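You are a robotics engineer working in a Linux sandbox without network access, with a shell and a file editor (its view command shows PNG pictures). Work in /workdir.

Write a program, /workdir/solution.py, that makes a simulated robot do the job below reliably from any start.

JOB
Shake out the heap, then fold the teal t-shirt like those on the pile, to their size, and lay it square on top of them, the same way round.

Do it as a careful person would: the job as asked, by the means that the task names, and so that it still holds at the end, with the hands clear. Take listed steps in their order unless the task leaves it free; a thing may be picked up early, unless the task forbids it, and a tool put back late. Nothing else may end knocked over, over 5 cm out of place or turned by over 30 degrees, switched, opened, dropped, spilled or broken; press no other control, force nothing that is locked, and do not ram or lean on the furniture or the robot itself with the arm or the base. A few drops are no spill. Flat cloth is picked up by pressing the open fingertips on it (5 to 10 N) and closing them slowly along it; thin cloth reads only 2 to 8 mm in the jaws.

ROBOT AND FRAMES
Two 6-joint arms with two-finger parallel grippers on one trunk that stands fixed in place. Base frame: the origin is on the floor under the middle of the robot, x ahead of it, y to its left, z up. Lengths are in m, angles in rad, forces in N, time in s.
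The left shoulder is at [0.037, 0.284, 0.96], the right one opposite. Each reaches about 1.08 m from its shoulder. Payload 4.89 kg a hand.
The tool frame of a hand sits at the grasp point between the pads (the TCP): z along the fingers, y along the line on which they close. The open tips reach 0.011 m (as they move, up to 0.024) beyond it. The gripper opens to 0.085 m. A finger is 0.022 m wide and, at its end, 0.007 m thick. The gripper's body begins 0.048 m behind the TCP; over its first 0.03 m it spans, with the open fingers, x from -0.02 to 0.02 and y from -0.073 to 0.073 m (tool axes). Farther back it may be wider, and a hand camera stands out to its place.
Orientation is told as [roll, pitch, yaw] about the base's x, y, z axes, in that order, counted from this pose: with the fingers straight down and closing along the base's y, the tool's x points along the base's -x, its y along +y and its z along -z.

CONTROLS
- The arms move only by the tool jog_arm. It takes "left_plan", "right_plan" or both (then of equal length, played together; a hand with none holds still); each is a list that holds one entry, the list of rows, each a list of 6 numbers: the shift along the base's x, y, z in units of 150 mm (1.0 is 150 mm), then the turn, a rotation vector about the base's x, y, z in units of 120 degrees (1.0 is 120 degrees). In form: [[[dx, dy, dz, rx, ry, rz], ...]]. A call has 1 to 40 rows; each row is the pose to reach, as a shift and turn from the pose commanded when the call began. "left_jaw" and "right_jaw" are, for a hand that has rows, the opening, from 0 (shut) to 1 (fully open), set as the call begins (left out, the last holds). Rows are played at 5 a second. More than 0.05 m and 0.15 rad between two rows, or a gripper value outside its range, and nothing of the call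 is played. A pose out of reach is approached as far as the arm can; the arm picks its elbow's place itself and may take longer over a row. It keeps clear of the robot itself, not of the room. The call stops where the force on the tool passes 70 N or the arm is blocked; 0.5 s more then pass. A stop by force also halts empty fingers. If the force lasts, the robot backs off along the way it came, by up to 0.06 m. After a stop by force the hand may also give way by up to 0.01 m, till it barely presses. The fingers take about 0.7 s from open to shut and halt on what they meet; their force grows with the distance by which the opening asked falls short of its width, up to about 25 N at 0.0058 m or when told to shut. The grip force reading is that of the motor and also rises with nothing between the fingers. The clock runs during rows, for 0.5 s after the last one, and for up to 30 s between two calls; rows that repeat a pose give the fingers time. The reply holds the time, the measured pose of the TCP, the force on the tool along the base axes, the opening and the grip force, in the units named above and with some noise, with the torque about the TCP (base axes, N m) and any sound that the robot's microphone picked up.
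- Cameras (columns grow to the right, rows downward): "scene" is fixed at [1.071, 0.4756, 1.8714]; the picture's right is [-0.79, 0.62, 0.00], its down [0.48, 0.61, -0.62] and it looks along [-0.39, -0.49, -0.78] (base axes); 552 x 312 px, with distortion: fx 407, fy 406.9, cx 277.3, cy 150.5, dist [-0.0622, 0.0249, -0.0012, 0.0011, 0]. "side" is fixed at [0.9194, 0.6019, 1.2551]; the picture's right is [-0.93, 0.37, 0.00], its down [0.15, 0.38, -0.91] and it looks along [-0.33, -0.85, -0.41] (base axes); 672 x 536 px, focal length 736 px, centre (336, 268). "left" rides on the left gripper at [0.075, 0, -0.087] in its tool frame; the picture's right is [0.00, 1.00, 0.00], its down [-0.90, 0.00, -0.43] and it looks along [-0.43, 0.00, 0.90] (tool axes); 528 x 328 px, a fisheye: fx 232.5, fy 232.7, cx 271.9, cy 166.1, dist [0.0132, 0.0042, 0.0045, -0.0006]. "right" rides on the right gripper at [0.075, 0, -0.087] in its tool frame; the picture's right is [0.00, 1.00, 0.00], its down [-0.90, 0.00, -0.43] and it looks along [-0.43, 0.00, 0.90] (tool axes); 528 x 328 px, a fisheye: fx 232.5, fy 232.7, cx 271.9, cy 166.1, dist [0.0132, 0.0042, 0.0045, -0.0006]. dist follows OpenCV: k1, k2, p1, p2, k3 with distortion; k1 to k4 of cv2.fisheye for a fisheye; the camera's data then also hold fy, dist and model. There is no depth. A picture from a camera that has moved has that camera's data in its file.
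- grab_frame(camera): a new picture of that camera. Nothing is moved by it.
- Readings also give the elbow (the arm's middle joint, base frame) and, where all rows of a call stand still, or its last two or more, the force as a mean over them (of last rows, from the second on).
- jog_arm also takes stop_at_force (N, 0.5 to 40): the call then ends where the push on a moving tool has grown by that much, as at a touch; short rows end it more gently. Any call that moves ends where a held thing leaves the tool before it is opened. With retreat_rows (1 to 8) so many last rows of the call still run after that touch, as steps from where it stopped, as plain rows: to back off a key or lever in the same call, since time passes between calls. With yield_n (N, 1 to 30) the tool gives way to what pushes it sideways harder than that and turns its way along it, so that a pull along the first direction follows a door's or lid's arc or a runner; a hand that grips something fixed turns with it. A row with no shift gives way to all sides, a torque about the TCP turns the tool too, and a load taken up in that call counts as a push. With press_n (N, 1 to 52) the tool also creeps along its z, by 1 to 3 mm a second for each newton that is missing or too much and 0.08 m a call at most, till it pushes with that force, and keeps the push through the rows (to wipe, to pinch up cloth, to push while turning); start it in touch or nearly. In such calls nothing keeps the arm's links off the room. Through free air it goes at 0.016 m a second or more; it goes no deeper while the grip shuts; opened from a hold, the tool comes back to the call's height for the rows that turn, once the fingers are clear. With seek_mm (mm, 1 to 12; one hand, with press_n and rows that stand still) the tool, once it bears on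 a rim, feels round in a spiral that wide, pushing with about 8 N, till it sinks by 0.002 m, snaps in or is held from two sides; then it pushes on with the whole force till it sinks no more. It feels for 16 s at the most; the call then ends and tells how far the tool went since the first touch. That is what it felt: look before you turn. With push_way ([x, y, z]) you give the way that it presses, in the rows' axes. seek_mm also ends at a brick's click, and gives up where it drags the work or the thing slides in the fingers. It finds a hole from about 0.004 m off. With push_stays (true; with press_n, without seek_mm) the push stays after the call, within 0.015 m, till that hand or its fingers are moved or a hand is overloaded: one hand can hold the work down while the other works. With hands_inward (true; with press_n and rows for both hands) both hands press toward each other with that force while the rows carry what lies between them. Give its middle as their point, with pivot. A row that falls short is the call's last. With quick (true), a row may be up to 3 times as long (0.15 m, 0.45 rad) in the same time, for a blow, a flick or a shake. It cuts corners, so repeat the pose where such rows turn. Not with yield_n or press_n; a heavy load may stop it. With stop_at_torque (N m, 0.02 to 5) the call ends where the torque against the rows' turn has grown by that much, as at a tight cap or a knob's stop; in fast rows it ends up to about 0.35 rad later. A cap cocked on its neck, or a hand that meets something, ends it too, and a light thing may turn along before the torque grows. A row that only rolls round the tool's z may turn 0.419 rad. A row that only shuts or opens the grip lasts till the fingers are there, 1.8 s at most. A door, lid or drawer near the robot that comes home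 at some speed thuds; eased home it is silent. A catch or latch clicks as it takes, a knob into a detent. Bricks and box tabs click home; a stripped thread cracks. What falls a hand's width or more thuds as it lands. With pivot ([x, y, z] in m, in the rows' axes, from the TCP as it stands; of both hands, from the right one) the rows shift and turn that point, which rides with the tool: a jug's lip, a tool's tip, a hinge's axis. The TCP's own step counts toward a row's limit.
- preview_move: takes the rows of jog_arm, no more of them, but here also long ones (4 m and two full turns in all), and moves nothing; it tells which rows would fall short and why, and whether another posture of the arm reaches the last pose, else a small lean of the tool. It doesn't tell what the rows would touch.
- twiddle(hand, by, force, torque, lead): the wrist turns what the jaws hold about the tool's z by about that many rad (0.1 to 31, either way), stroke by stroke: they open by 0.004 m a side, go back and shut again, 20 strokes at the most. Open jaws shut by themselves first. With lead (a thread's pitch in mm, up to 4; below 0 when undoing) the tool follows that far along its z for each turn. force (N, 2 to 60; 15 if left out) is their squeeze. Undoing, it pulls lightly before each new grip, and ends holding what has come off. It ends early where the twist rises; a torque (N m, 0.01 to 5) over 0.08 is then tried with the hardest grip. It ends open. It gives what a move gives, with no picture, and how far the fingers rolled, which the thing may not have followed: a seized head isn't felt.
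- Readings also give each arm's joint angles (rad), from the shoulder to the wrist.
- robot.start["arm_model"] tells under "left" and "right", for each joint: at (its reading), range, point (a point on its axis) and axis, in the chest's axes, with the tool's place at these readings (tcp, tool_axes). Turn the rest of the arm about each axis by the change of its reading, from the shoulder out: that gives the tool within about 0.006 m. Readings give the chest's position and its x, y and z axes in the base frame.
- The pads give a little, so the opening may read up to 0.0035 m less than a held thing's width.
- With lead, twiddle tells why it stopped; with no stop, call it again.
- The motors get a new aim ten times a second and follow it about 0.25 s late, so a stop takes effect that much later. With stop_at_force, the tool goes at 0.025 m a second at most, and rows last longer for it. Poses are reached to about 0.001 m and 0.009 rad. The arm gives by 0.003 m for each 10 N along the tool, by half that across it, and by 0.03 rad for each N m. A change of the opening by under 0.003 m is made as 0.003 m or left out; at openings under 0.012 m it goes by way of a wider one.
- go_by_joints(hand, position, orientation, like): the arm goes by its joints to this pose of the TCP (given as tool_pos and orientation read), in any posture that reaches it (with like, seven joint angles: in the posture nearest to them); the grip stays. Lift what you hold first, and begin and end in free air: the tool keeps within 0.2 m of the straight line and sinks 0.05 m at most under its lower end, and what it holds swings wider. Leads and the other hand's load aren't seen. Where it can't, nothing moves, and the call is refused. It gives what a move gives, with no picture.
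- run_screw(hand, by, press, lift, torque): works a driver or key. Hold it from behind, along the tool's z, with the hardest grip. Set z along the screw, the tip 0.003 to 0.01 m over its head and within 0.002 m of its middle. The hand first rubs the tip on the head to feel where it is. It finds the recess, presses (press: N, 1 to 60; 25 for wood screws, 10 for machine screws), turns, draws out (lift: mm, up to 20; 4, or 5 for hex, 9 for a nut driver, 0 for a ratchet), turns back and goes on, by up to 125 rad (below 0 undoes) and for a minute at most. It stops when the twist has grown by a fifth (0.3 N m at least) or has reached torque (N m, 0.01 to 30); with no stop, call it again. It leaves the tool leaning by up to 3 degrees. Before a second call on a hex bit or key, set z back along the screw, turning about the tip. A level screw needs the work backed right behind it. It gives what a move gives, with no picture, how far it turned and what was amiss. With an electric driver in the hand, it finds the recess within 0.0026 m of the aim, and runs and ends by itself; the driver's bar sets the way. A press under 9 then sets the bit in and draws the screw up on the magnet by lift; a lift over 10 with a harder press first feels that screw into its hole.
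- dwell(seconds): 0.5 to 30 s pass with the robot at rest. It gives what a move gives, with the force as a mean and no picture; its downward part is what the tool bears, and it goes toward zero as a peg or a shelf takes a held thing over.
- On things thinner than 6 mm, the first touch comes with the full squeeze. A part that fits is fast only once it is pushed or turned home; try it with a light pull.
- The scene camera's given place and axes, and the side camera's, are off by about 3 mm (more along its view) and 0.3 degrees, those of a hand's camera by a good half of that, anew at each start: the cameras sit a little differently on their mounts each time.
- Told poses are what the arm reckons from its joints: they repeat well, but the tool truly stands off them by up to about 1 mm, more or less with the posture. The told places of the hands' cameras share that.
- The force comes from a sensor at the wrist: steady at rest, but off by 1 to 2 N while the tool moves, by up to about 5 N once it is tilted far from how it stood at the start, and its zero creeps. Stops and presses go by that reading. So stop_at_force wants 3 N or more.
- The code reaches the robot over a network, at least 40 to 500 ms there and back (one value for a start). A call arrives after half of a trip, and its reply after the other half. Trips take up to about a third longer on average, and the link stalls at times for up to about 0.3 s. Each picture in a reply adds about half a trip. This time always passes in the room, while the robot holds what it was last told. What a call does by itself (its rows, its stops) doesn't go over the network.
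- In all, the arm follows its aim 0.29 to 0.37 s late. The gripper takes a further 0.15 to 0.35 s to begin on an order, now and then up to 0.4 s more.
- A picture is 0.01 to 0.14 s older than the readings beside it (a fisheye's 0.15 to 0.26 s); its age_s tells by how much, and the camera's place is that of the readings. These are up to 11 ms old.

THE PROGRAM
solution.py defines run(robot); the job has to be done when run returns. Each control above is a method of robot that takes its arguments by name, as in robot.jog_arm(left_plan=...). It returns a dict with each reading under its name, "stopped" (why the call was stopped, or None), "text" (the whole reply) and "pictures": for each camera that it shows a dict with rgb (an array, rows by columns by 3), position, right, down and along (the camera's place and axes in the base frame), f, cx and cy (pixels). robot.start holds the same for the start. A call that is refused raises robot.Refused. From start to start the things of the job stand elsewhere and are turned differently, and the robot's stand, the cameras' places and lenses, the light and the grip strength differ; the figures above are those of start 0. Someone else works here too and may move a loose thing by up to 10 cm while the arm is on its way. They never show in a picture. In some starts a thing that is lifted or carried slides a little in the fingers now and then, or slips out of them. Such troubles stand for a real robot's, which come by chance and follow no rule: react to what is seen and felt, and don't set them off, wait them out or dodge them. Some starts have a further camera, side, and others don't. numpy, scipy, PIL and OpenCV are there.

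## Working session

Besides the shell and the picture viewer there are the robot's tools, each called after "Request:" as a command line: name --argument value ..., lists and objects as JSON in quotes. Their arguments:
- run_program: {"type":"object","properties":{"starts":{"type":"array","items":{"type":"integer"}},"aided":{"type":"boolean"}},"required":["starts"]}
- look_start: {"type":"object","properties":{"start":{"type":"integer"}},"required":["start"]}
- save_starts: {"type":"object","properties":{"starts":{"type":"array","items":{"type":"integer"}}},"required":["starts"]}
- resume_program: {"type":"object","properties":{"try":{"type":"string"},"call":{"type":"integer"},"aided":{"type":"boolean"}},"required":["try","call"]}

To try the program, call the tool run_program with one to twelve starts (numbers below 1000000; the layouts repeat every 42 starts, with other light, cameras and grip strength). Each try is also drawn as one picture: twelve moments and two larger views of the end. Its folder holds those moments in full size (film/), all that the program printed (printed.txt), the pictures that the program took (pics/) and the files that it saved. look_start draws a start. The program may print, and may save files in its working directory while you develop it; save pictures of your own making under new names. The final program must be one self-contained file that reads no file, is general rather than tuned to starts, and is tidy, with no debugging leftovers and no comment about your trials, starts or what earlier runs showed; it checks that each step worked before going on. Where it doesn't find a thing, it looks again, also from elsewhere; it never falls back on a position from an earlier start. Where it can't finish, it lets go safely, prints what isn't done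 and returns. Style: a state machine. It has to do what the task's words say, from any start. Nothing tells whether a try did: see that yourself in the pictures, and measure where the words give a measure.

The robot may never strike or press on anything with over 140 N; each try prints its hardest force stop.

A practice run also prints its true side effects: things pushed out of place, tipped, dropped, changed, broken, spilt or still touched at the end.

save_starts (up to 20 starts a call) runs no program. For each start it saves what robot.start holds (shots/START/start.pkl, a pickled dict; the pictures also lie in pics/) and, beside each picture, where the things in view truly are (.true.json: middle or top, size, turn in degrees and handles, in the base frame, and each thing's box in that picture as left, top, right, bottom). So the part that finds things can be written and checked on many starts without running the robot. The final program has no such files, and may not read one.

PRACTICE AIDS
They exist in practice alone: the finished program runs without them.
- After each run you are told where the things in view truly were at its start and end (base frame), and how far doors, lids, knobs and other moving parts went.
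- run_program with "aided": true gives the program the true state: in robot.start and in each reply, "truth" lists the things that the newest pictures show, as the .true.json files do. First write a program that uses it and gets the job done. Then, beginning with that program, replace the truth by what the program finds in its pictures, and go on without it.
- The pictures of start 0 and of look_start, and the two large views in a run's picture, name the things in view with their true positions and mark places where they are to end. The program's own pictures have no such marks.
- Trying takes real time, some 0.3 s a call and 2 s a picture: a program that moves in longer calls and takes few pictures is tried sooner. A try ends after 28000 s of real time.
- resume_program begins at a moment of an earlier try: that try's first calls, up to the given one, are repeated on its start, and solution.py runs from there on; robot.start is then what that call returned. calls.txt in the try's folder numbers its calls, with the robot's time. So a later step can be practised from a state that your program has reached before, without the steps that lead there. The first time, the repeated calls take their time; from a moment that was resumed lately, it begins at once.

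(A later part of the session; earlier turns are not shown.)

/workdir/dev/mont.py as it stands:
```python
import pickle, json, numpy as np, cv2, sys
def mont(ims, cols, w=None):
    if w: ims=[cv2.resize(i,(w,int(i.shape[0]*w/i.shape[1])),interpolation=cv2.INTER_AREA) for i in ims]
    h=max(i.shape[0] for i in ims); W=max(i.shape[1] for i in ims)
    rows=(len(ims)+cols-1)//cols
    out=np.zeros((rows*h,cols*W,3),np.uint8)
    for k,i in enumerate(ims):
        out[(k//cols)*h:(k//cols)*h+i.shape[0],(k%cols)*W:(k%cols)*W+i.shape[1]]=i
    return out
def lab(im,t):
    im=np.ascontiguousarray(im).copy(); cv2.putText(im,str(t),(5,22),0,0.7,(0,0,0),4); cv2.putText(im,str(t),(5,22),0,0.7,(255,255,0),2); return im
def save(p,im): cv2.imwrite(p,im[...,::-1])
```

View /workdir/view/m_scene0.png

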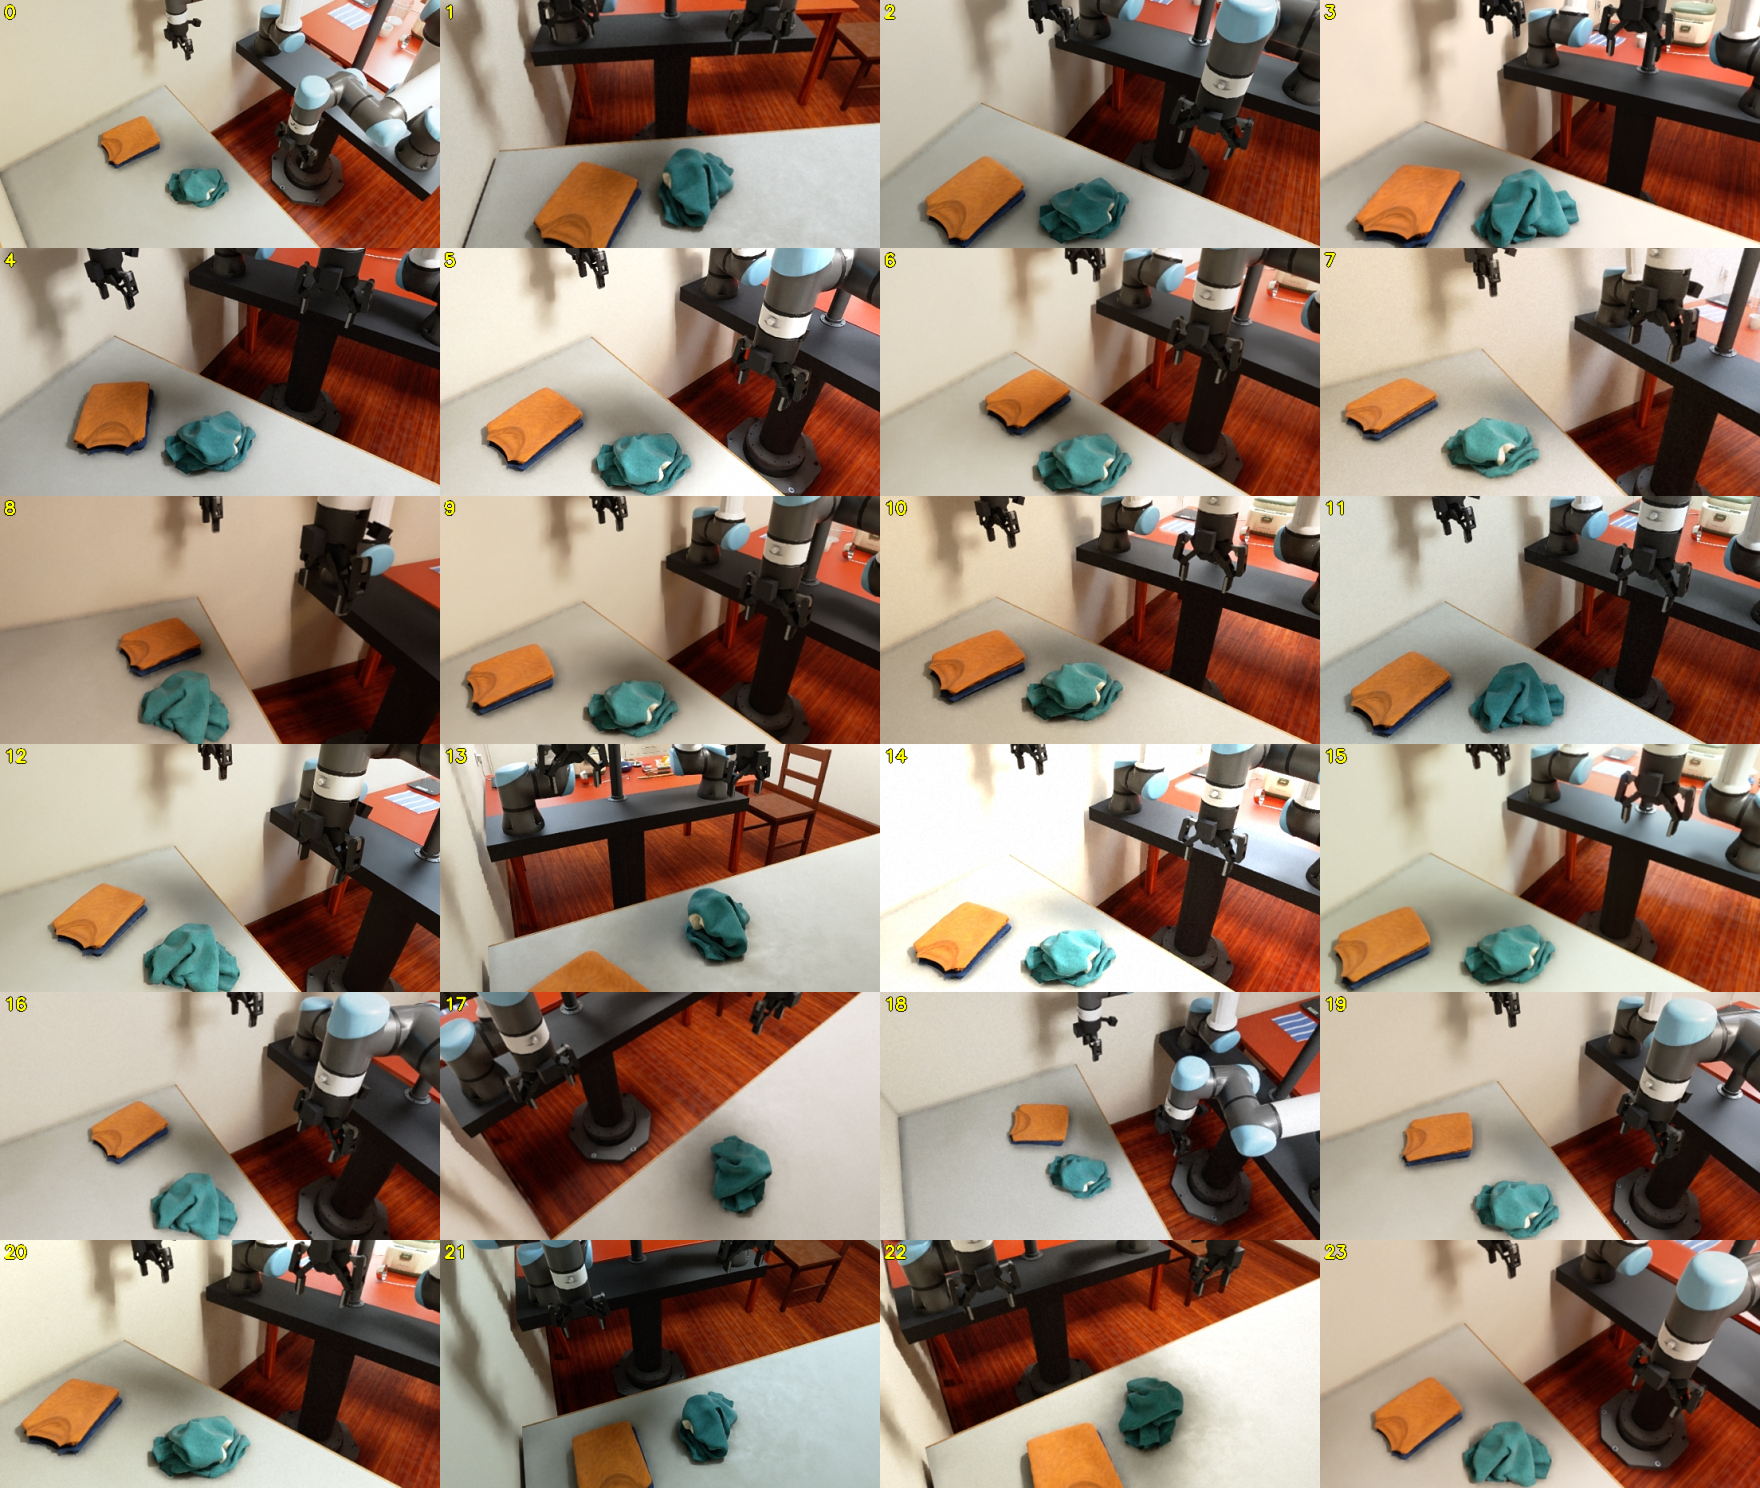

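View /workdir/view/m_right0.png

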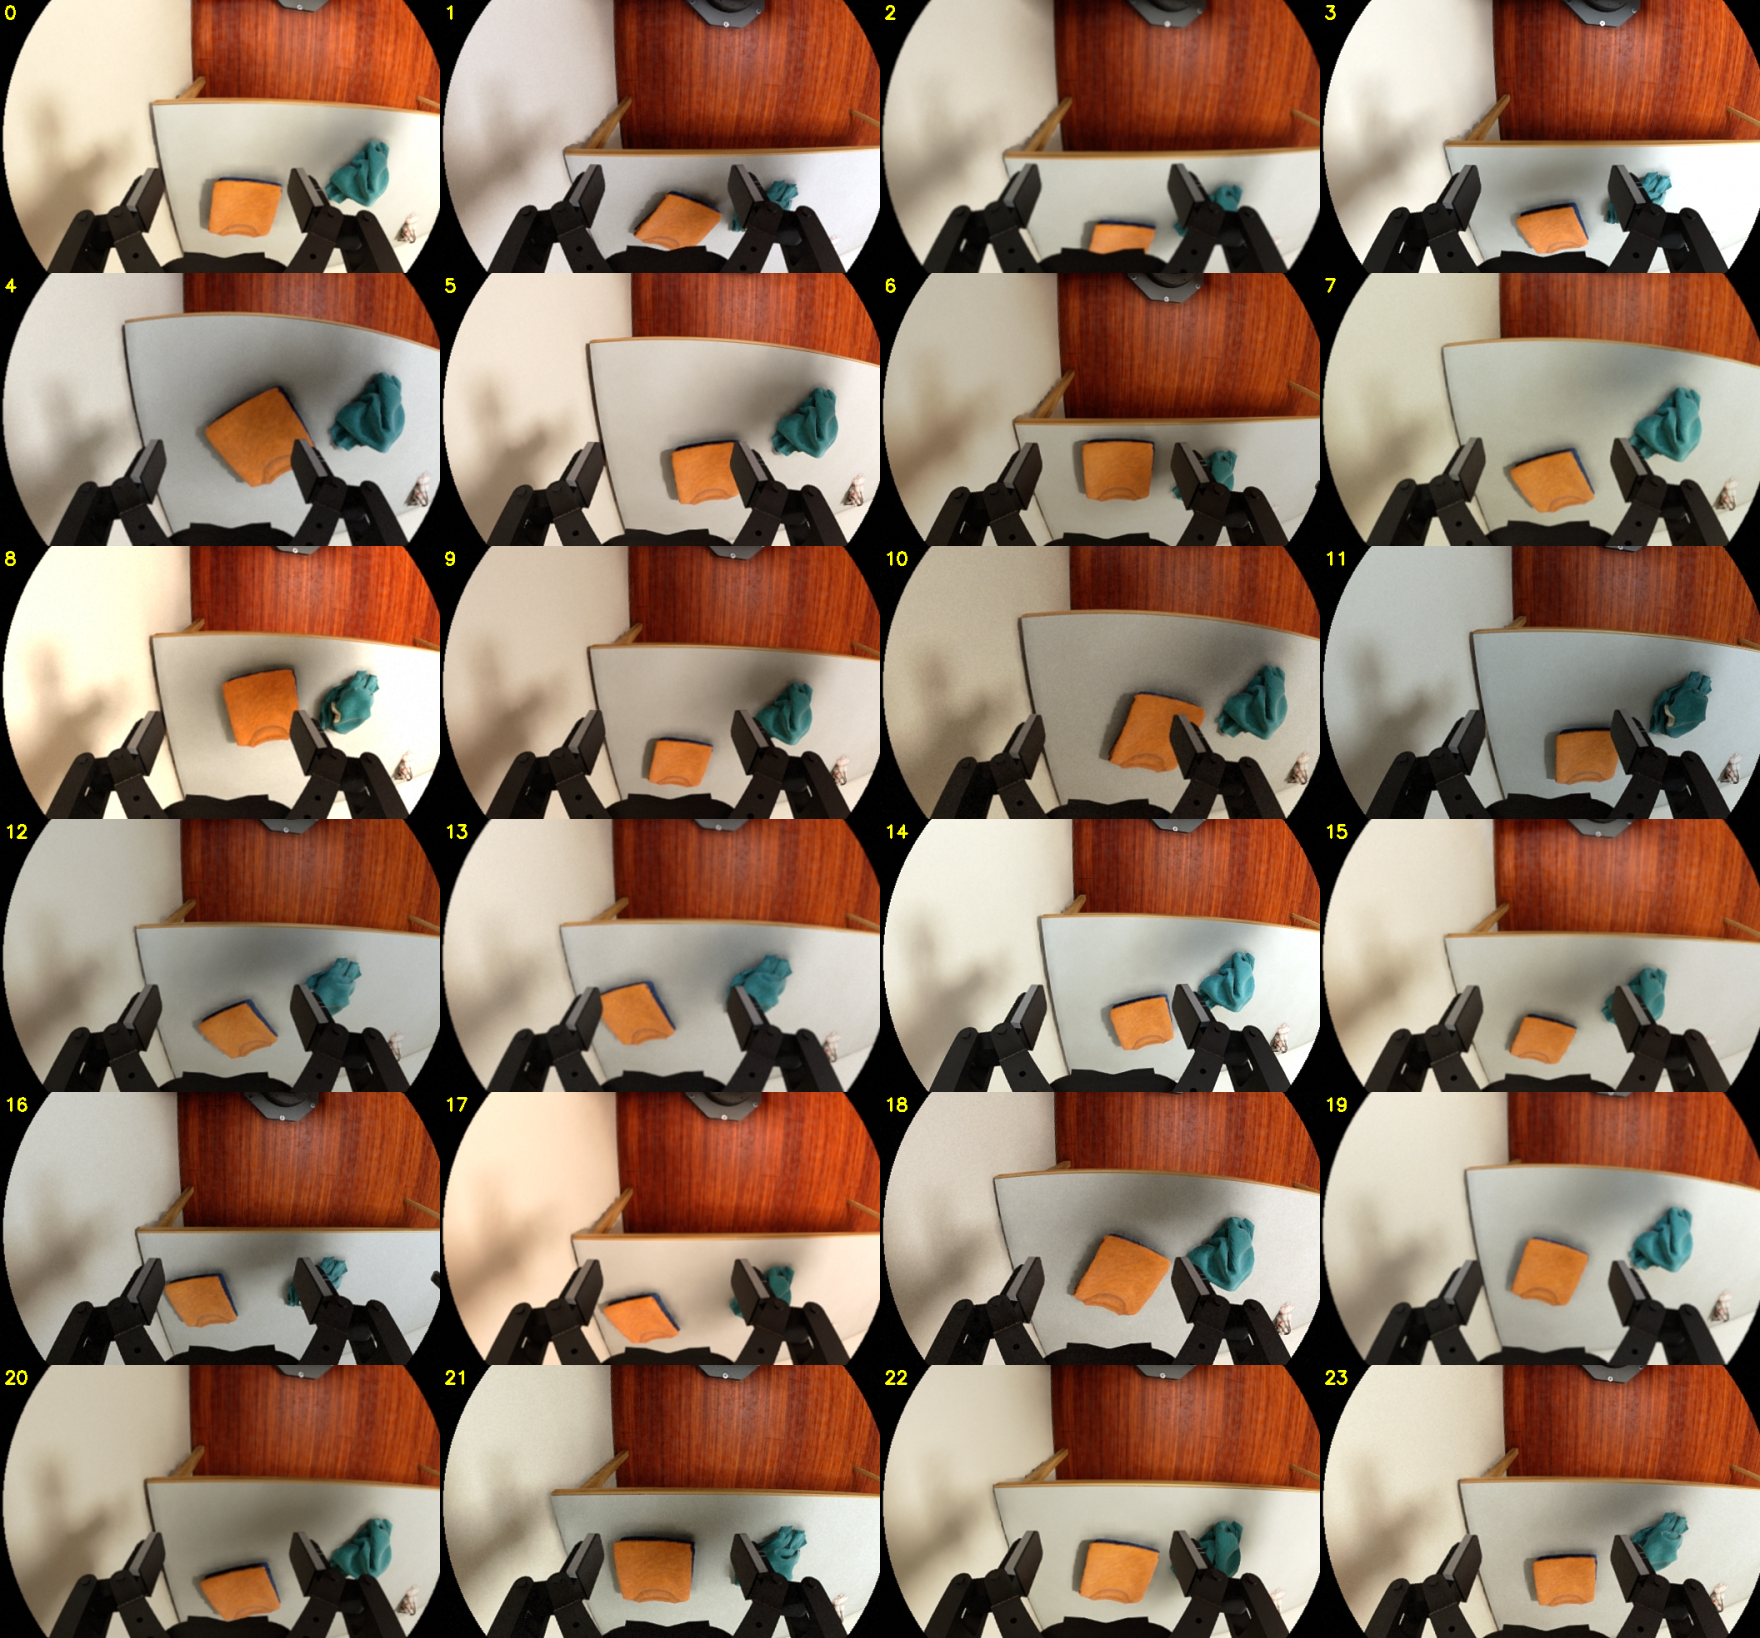

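View /workdir/view/m_left0.png

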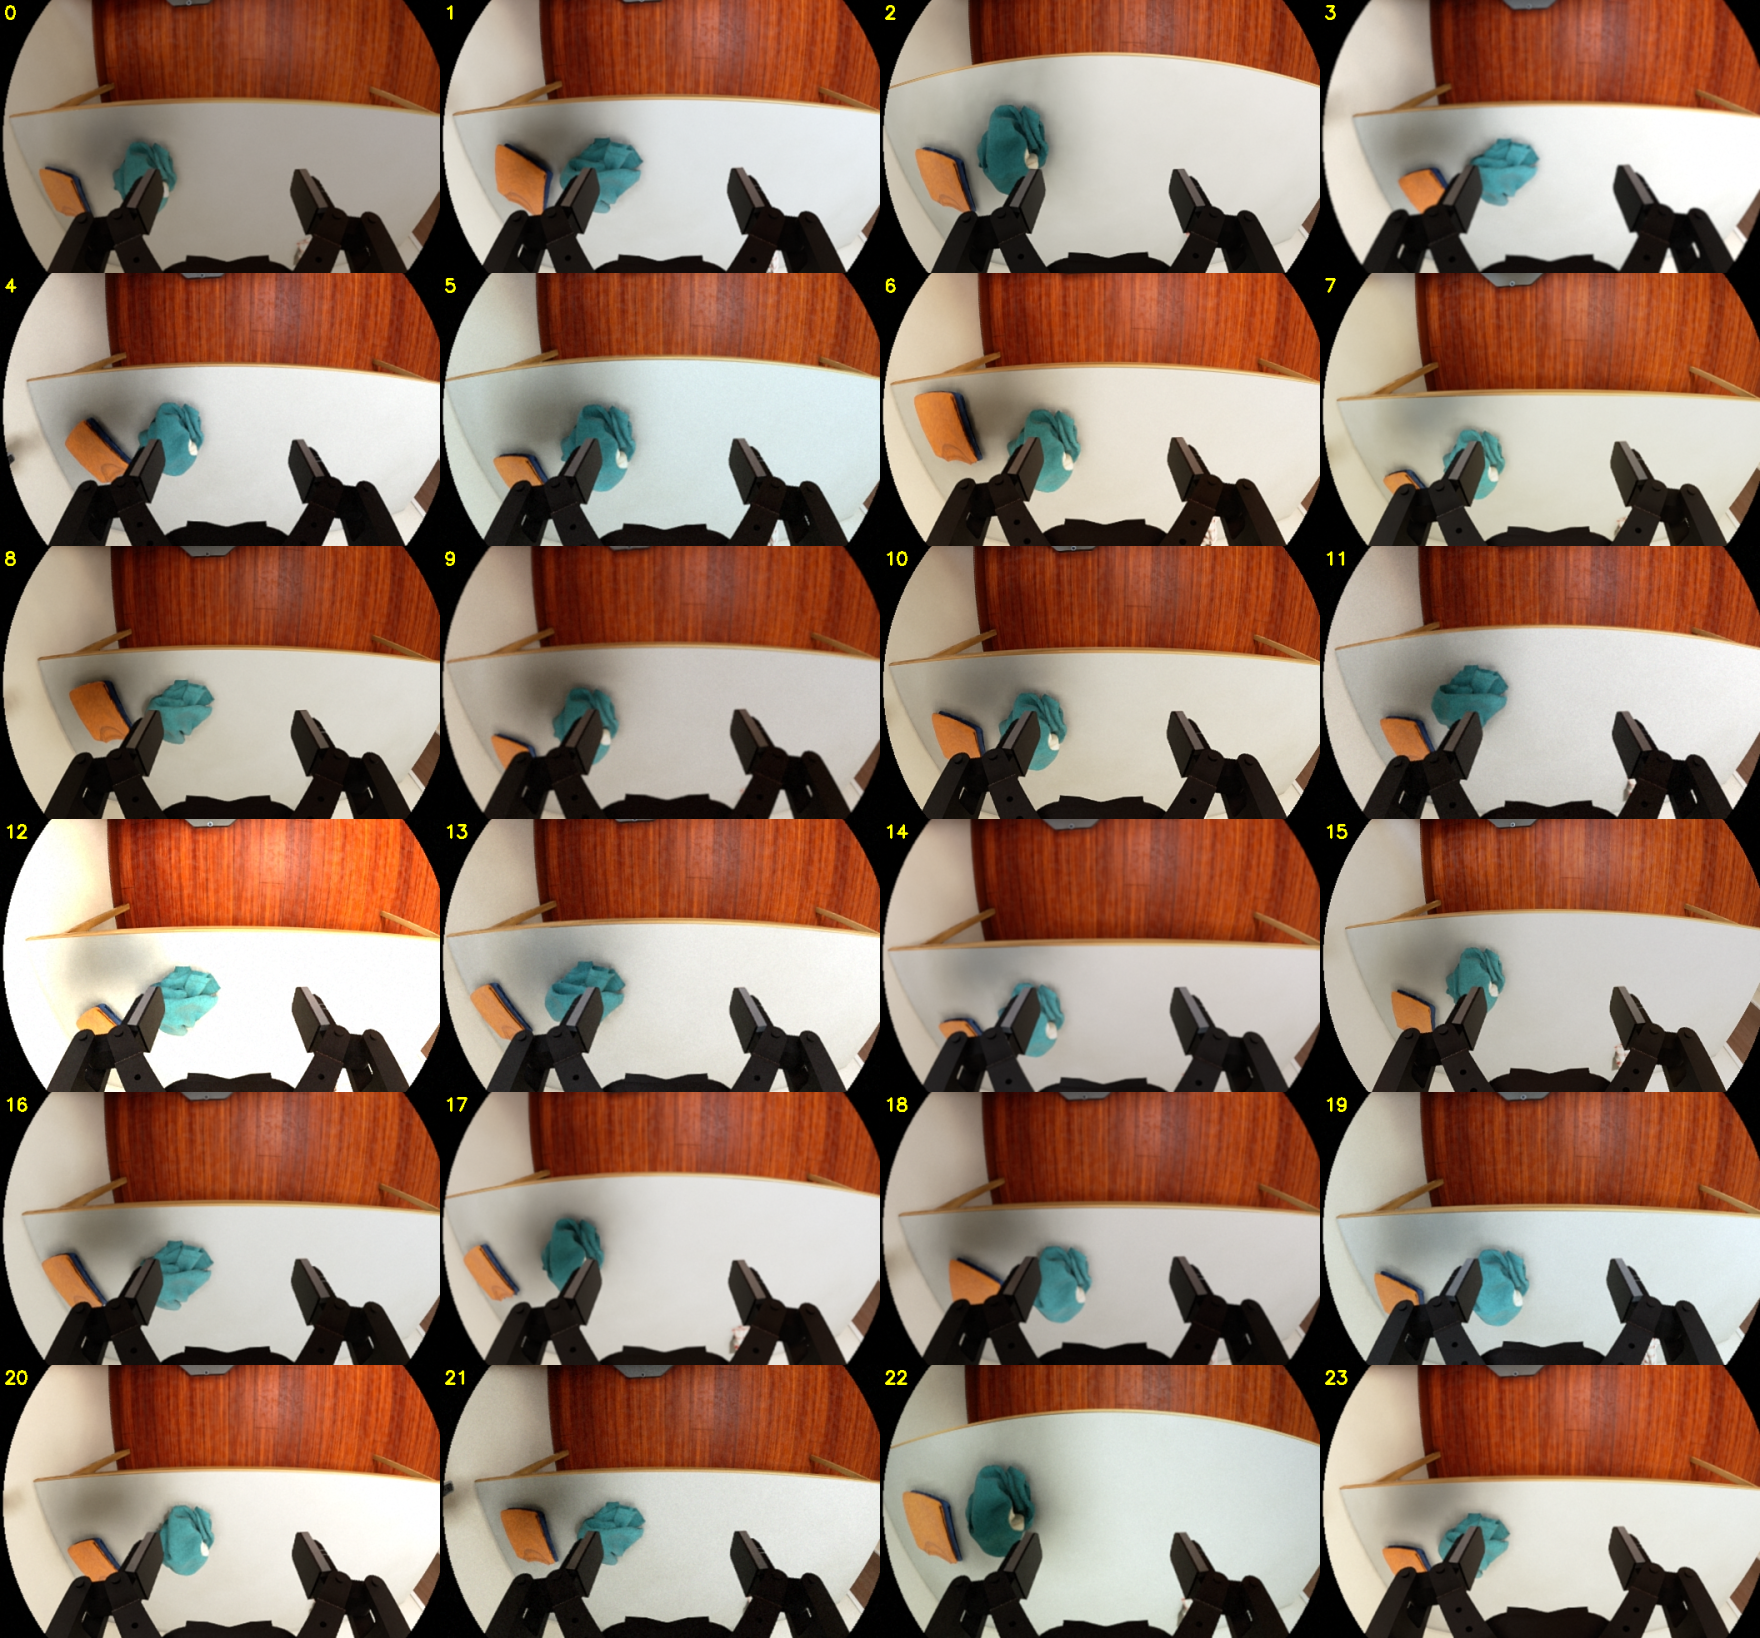

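```bash
cd /workdir; python3 - <<'E'
import sys; sys.path.insert(0,'dev')
from mont import *
S=[pickle.load(open(f'shots/{i}/start.pkl','rb')) for i in range(46)]
save('view/m_side0.png',mont([lab(s['pictures']['side']['rgb'],i) for i,s in enumerate(S)][:12],3,560))
for i in [0,1,3,8]:
    print(json.load(open(f'shots/{i}/pics/000_scene.true.json'))['things'][0])
for i,s in enumerate(S): print(i,np.round(s['pictures']['side']['position'],2),np.round(s['pictures']['side']['along'],2),s['pictures']['side']['f'],s['pictures']['left']['f'],s['pictures']['right']['f'],s['pictures']['left']['rgb'].shape)
E
```

```text
{'name': 'teal t-shirt', 'centre': [0.796, -0.017, 0.77], 'corners': [[0.688, -0.016, 0.751], [0.836, -0.131, 0.748], [0.892, -0.035, 0.743], [0.782, 0.072, 0.749]], 'top_z': 0.838, 'own_corners': [[0.725, -0.025, 0.742], [0.78, -0.019, 0.741], [0.832, -0.119, 0.741], [0.736, 0.058, 0.741]], 'lies_open': 0.2, 'neck': [0.883, -0.044, 0.744], 'box': [210, 211, 287, 262]}
{'name': 'teal t-shirt', 'centre': [0.778, -0.043, 0.77], 'corners': [[0.682, -0.025, 0.743], [0.792, -0.131, 0.749], [0.887, -0.044, 0.751], [0.738, 0.071, 0.748]], 'top_z': 0.838, 'own_corners': [[0.849, -0.035, 0.742], [0.794, -0.041, 0.741], [0.742, 0.059, 0.741], [0.838, -0.118, 0.741]], 'lies_open': 0.2, 'neck': [0.691, -0.016, 0.744], 'box': [273, 187, 369, 286]}
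{'name': 'teal t-shirt', 'centre': [0.778, -0.043, 0.77], 'corners': [[0.682, -0.025, 0.743], [0.792, -0.131, 0.749], [0.887, -0.044, 0.751], [0.738, 0.071, 0.748]], 'top_z': 0.838, 'own_corners': [[0.849, -0.035, 0.742], [0.794, -0.041, 0.741], [0.742, 0.059, 0.741], [0.838, -0.118, 0.741]], 'lies_open': 0.2, 'neck': [0.691, -0.016, 0.744], 'box': [193, 212, 325, 311]}
{'name': 'teal t-shirt', 'centre': [0.778, -0.043, 0.77], 'corners': [[0.682, -0.025, 0.743], [0.792, -0.131, 0.749], [0.887, -0.044, 0.751], [0.738, 0.071, 0.748]], 'top_z': 0.838, 'own_corners': [[0.849, -0.035, 0.742], [0.794, -0.041, 0.741], [0.742, 0.059, 0.741], [0.838, -0.118, 0.741]], 'lies_open': 0.2, 'neck': [0.691, -0.016, 0.744], 'box': [176, 219, 288, 312]}
0 [0.92 0.6  1.26] [-0.33 -0.85 -0.41] 736.3 232.5 232.5 (328, 528, 3)
1 [1.12 0.44 1.22] [-0.6  -0.69 -0.4 ] 736.3 232.5 232.5 (328, 528, 3)
2 [1.14 0.92 1.26] [-0.38 -0.88 -0.29] 736.3 232.5 232.5 (328, 528, 3)
3 [1.07 0.88 1.2 ] [-0.36 -0.9  -0.25] 736.3 232.5 232.5 (328, 528, 3)
4 [0.36 0.54 1.08] [ 0.48 -0.86 -0.18] 736.3 232.5 232.5 (328, 528, 3)
5 [1.   0.92 1.16] [-0.28 -0.94 -0.21] 736.3 232.5 232.5 (328, 528, 3)
6 [0.45 0.62 1.13] [ 0.35 -0.91 -0.24] 736.3 232.5 232.5 (328, 528, 3)
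7 [0.21 0.5  1.12] [ 0.59 -0.76 -0.25] 736.3 232.5 232.5 (328, 528, 3)
8 [0.32 0.88 1.26] [ 0.37 -0.89 -0.28] 736.3 232.5 232.5 (328, 528, 3)
9 [0.4  0.6  1.17] [ 0.41 -0.87 -0.28] 736.3 232.5 232.5 (328, 528, 3)
10 [0.33 0.92 1.14] [ 0.36 -0.92 -0.17] 736.3 232.5 232.5 (328, 528, 3)
11 [0.94 0.97 1.15] [-0.22 -0.96 -0.19] 736.3 232.5 232.5 (328, 528, 3)
12 [0.79 1.32 1.35] [-0.03 -0.96 -0.28] 736.3 232.5 232.5 (328, 528, 3)
13 [0.95 0.63 1.12] [-0.36 -0.9  -0.23] 736.3 232.5 232.5 (328, 528, 3)
14 [0.42 0.6  1.2 ] [ 0.38 -0.87 -0.31] 736.3 232.5 232.5 (328, 528, 3)
15 [1.09 0.95 1.3 ] [-0.36 -0.88 -0.31] 736.3 232.5 232.5 (328, 528, 3)
16 [0.23 0.53 1.1 ] [ 0.48 -0.86 -0.19] 736.3 232.5 232.5 (328, 528, 3)
17 [1.22 0.47 1.2 ] [-0.7  -0.62 -0.35] 736.3 232.5 232.5 (328, 528, 3)
18 [1.27 0.26 1.21] [-0.8  -0.43 -0.41] 736.3 232.5 232.5 (328, 528, 3)
19 [0.33 0.5  1.11] [ 0.54 -0.81 -0.22] 736.3 232.5 232.5 (328, 528, 3)
20 [0.36 0.5  1.21] [ 0.49 -0.8  -0.34] 736.3 232.5 232.5 (328, 528, 3)
21 [0.98 0.58 1.16] [-0.43 -0.86 -0.29] 736.3 232.5 232.5 (328, 528, 3)
22 [1.04 0.62 1.16] [-0.43 -0.86 -0.28] 736.3 232.5 232.5 (328, 528, 3)
23 [1.02 0.9  1.36] [-0.33 -0.87 -0.37] 736.3 232.5 232.5 (328, 528, 3)
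24 [1.1  0.44 1.25] [-0.57 -0.7  -0.43] 736.3 232.5 232.5 (328, 528, 3)
25 [1.23 0.38 1.15] [-0.74 -0.6  -0.3 ] 736.3 232.5 232.5 (328, 528, 3)
26 [1.24 0.3  1.23] [-0.75 -0.51 -0.43] 736.3 232.5 232.5 (328, 528, 3)
27 [0.54 0.6  1.19] [ 0.25 -0.92 -0.31] 736.3 232.5 232.5 (328, 528, 3)
28 [0.98 0.55 1.24] [-0.41 -0.82 -0.39] 736.3 232.5 232.5 (328, 528, 3)
29 [0.28 0.55 1.13] [ 0.48 -0.84 -0.23] 736.3 232.5 232.5 (328, 528, 3)
30 [0.3 0.5 1.1] [ 0.49 -0.84 -0.2 ] 736.3 232.5 232.5 (328, 528, 3)
31 [0.88 1.   1.27] [-0.2  -0.94 -0.29] 736.3 232.5 232.5 (328, 528, 3)
32 [1.28 0.4  1.09] [-0.78 -0.58 -0.21] 736.3 232.5 232.5 (328, 528, 3)
33 [0.26 0.89 1.27] [ 0.38 -0.88 -0.28] 736.3 232.5 232.5 (328, 528, 3)
34 [0.83 0.93 1.14] [-0.13 -0.97 -0.2 ] 736.3 232.5 232.5 (328, 528, 3)
35 [0.6  0.64 1.19] [ 0.16 -0.94 -0.31] 736.3 232.5 232.5 (328, 528, 3)
36 [0.38 0.54 1.2 ] [ 0.46 -0.83 -0.32] 736.3 232.5 232.5 (328, 528, 3)
37 [0.8  0.65 1.14] [-0.17 -0.95 -0.26] 736.3 232.5 232.5 (328, 528, 3)
38 [0.28 0.43 1.23] [ 0.55 -0.75 -0.36] 736.3 232.5 232.5 (328, 528, 3)
39 [1.08 0.89 1.22] [-0.38 -0.89 -0.25] 736.3 232.5 232.5 (328, 528, 3)
40 [0.75 0.64 1.05] [-0.1  -0.98 -0.16] 736.3 232.5 232.5 (328, 528, 3)
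41 [0.94 1.24 1.51] [-0.17 -0.9  -0.39] 736.3 232.5 232.5 (328, 528, 3)
42 [1.02 0.49 1.17] [-0.48 -0.81 -0.34] 736.3 232.5 232.5 (328, 528, 3)
43 [0.93 0.91 1.18] [-0.24 -0.94 -0.23] 736.3 232.5 232.5 (328, 528, 3)
44 [1.25 0.75 1.32] [-0.53 -0.76 -0.37] 736.3 232.5 232.5 (328, 528, 3)
45 [0.32 0.48 1.16] [ 0.49 -0.82 -0.28] 736.3 232.5 232.5 (328, 528, 3)
```

View /workdir/view/m_side0.png

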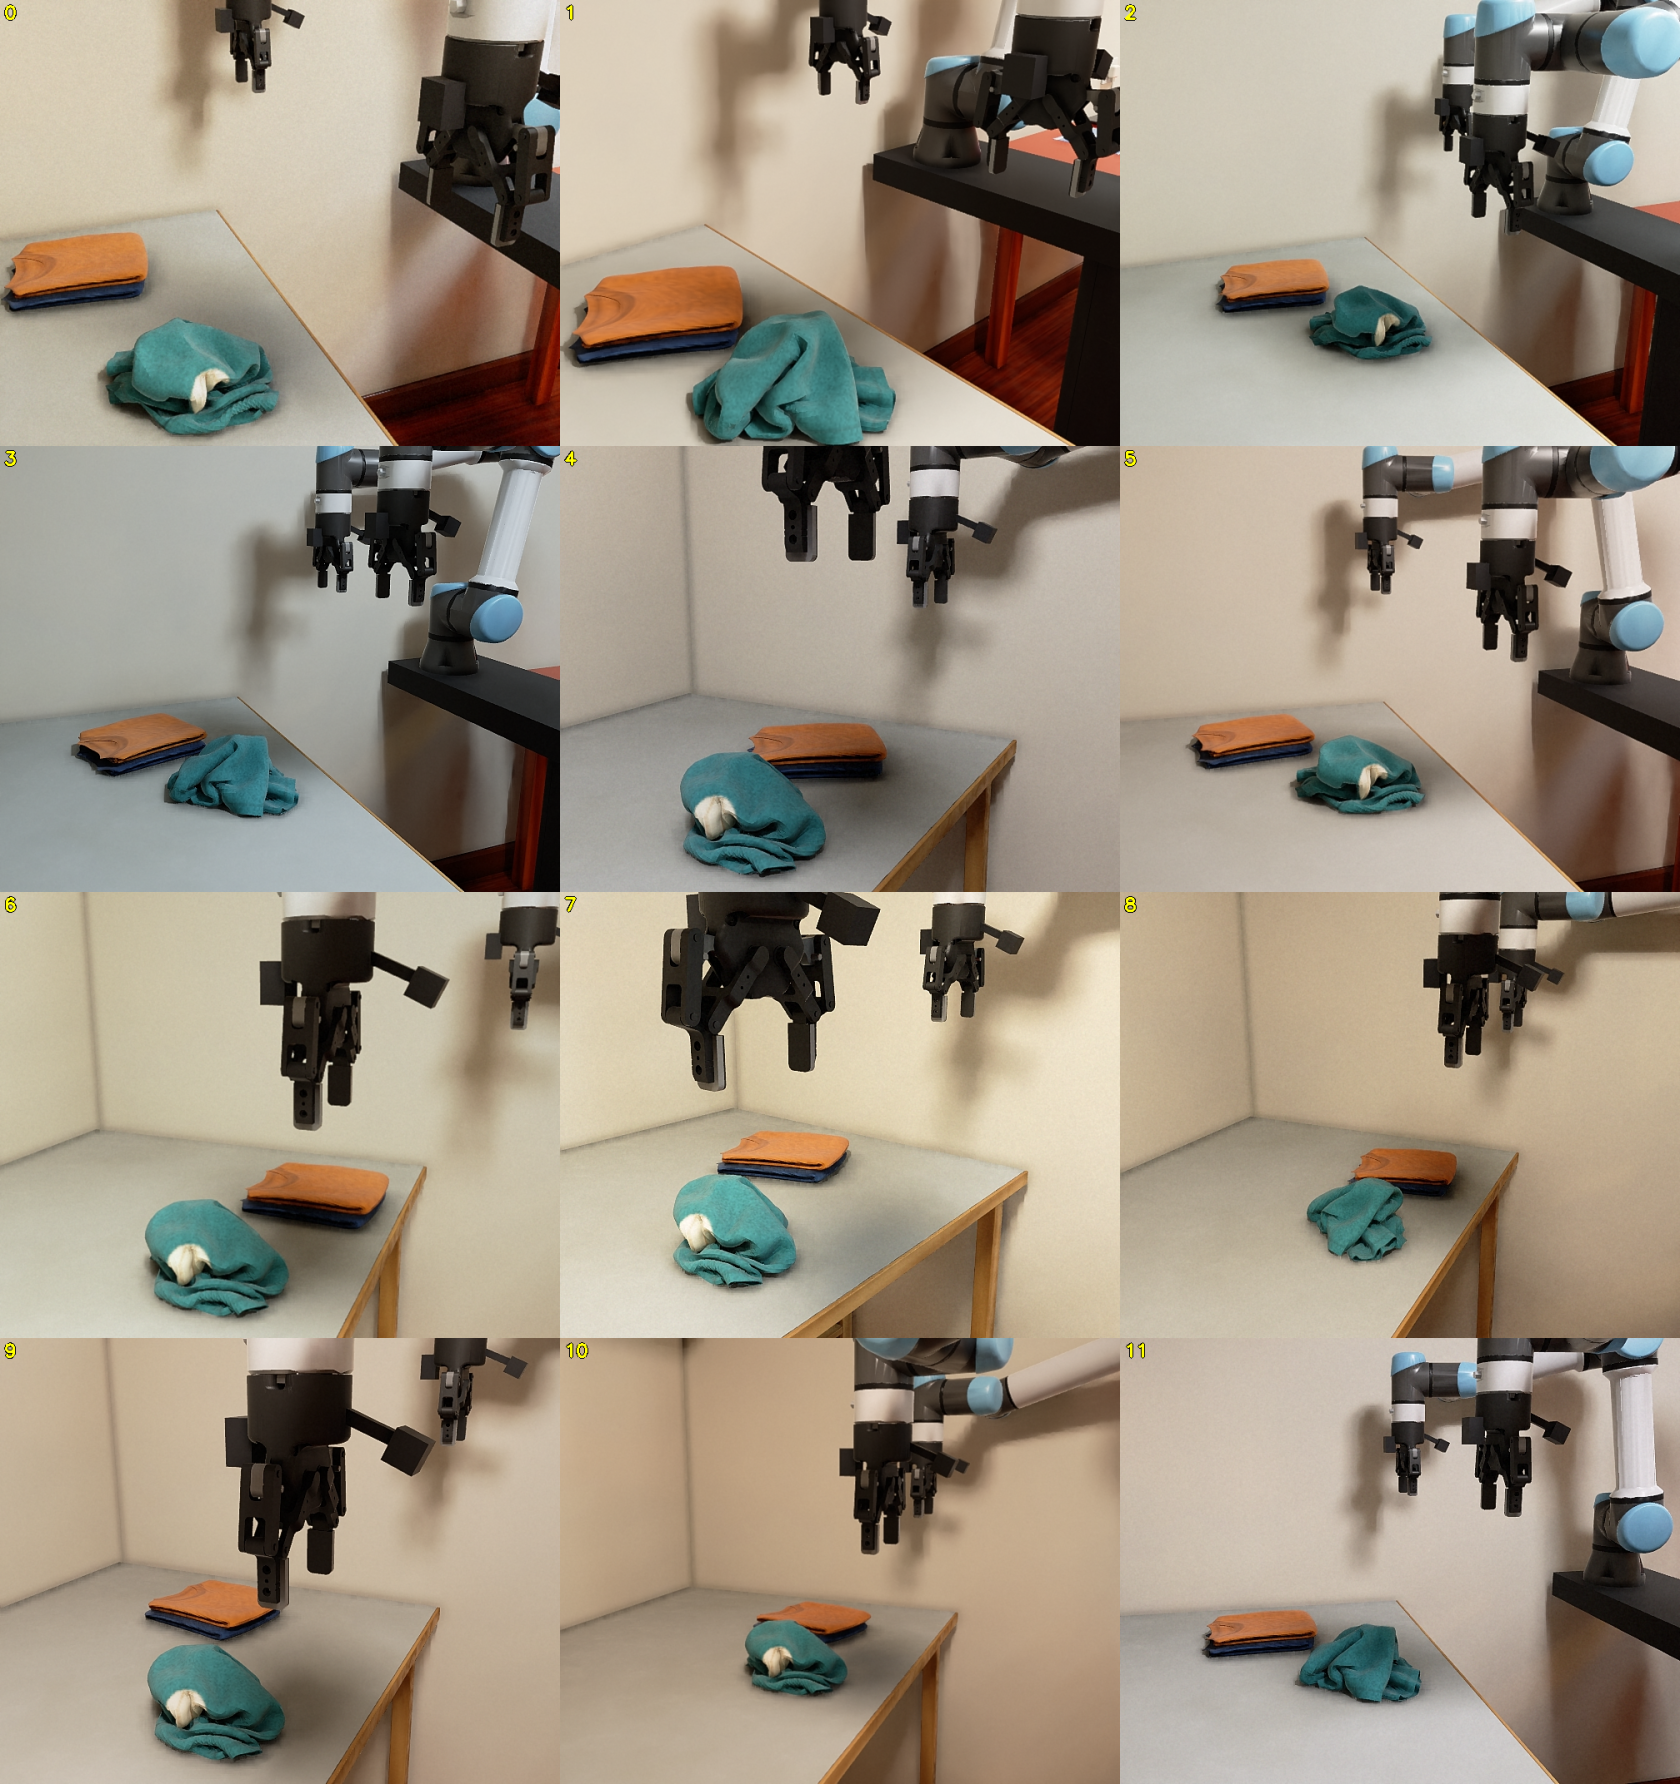

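```bash
cd /workdir; cat > dev/geo.py <<'E'
import numpy as np, cv2
def project(cam, P):
    P=np.asarray(P,float); d=P-np.asarray(cam['position'])
    x=d@np.asarray(cam['right']); y=d@np.asarray(cam['down']); z=d@np.asarray(cam['along'])
    fx=cam['f']; fy=cam.get('fy',fx); k=cam.get('dist')
    if cam.get('model')=='fisheye':
        r=np.hypot(x,y)+1e-12; t=np.arctan2(r,z); t2=t*t
        s=t*(1+t2*(k[0]+t2*(k[1]+t2*(k[2]+t2*k[3]))))/r
        u,v=x*s,y*s; ok=t<1.12
    else:
        zz=np.maximum(z,1e-3); u,v=x/zz,y/zz; ok=(z>0.01)&(u*u+v*v<1.5)
        if k is not None:
            r2=u*u+v*v; g=1+r2*(k[0]+r2*(k[1]+r2*k[4]))
            u,v=u*g+2*k[2]*u*v+k[3]*(r2+2*u*u), v*g+k[2]*(r2+2*v*v)+2*k[3]*u*v
    return fx*u+cam['cx'], fy*v+cam['cy'], ok
def topdown(cam,z=0.74,x0=0.45,x1=1.55,y0=-0.8,y1=1.0,res=0.002,img=None):
    xs=np.arange(x1,x0,-res); ys=np.arange(y1,y0,-res)
    X,Y=np.meshgrid(xs,ys,indexing='ij')
    u,v,ok=project(cam,np.dstack([X,Y,np.full_like(X,z)]))
    u[~ok]=-10
    return cv2.remap(cam['rgb'] if img is None else img,u.astype(np.float32),v.astype(np.float32),cv2.INTER_LINEAR)
def grid(im,x1=1.55,y1=1.0,res=0.002,step=0.1):
    im=im.copy()
    for x in np.arange(np.floor(x1/step)*step,x1-im.shape[0]*res,-step):
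        r=int(round((x1-x)/res)); cv2.line(im,(0,r),(8,r),(255,255,0),1); cv2.putText(im,f'{x:.1f}',(10,r+4),0,0.4,(255,0,255),1)
        for y in np.arange(np.floor(y1/step)*step,y1-im.shape[1]*res,-step):
            c=int(round((y1-y)/res)); cv2.circle(im,(c,r),1,(255,0,255),-1)
    for y in np.arange(np.floor(y1/step)*step,y1-im.shape[1]*res,-step):
        c=int(round((y1-y)/res)); cv2.putText(im,f'{y:.1f}',(c-10,12),0,0.4,(255,0,255),1)
    return im
E
python3 - <<'E'
import sys; sys.path.insert(0,'dev')
from mont import *; from geo import *
ims=[]
for i,c in [(0,'scene'),(4,'right'),(22,'left'),(8,'side')]:
    s=pickle.load(open(f'shots/{i}/start.pkl','rb'))
    ims.append(grid(topdown(s['pictures'][c])))
save('view/t.png',mont(ims,2))
E
```

```text
(no output)
```

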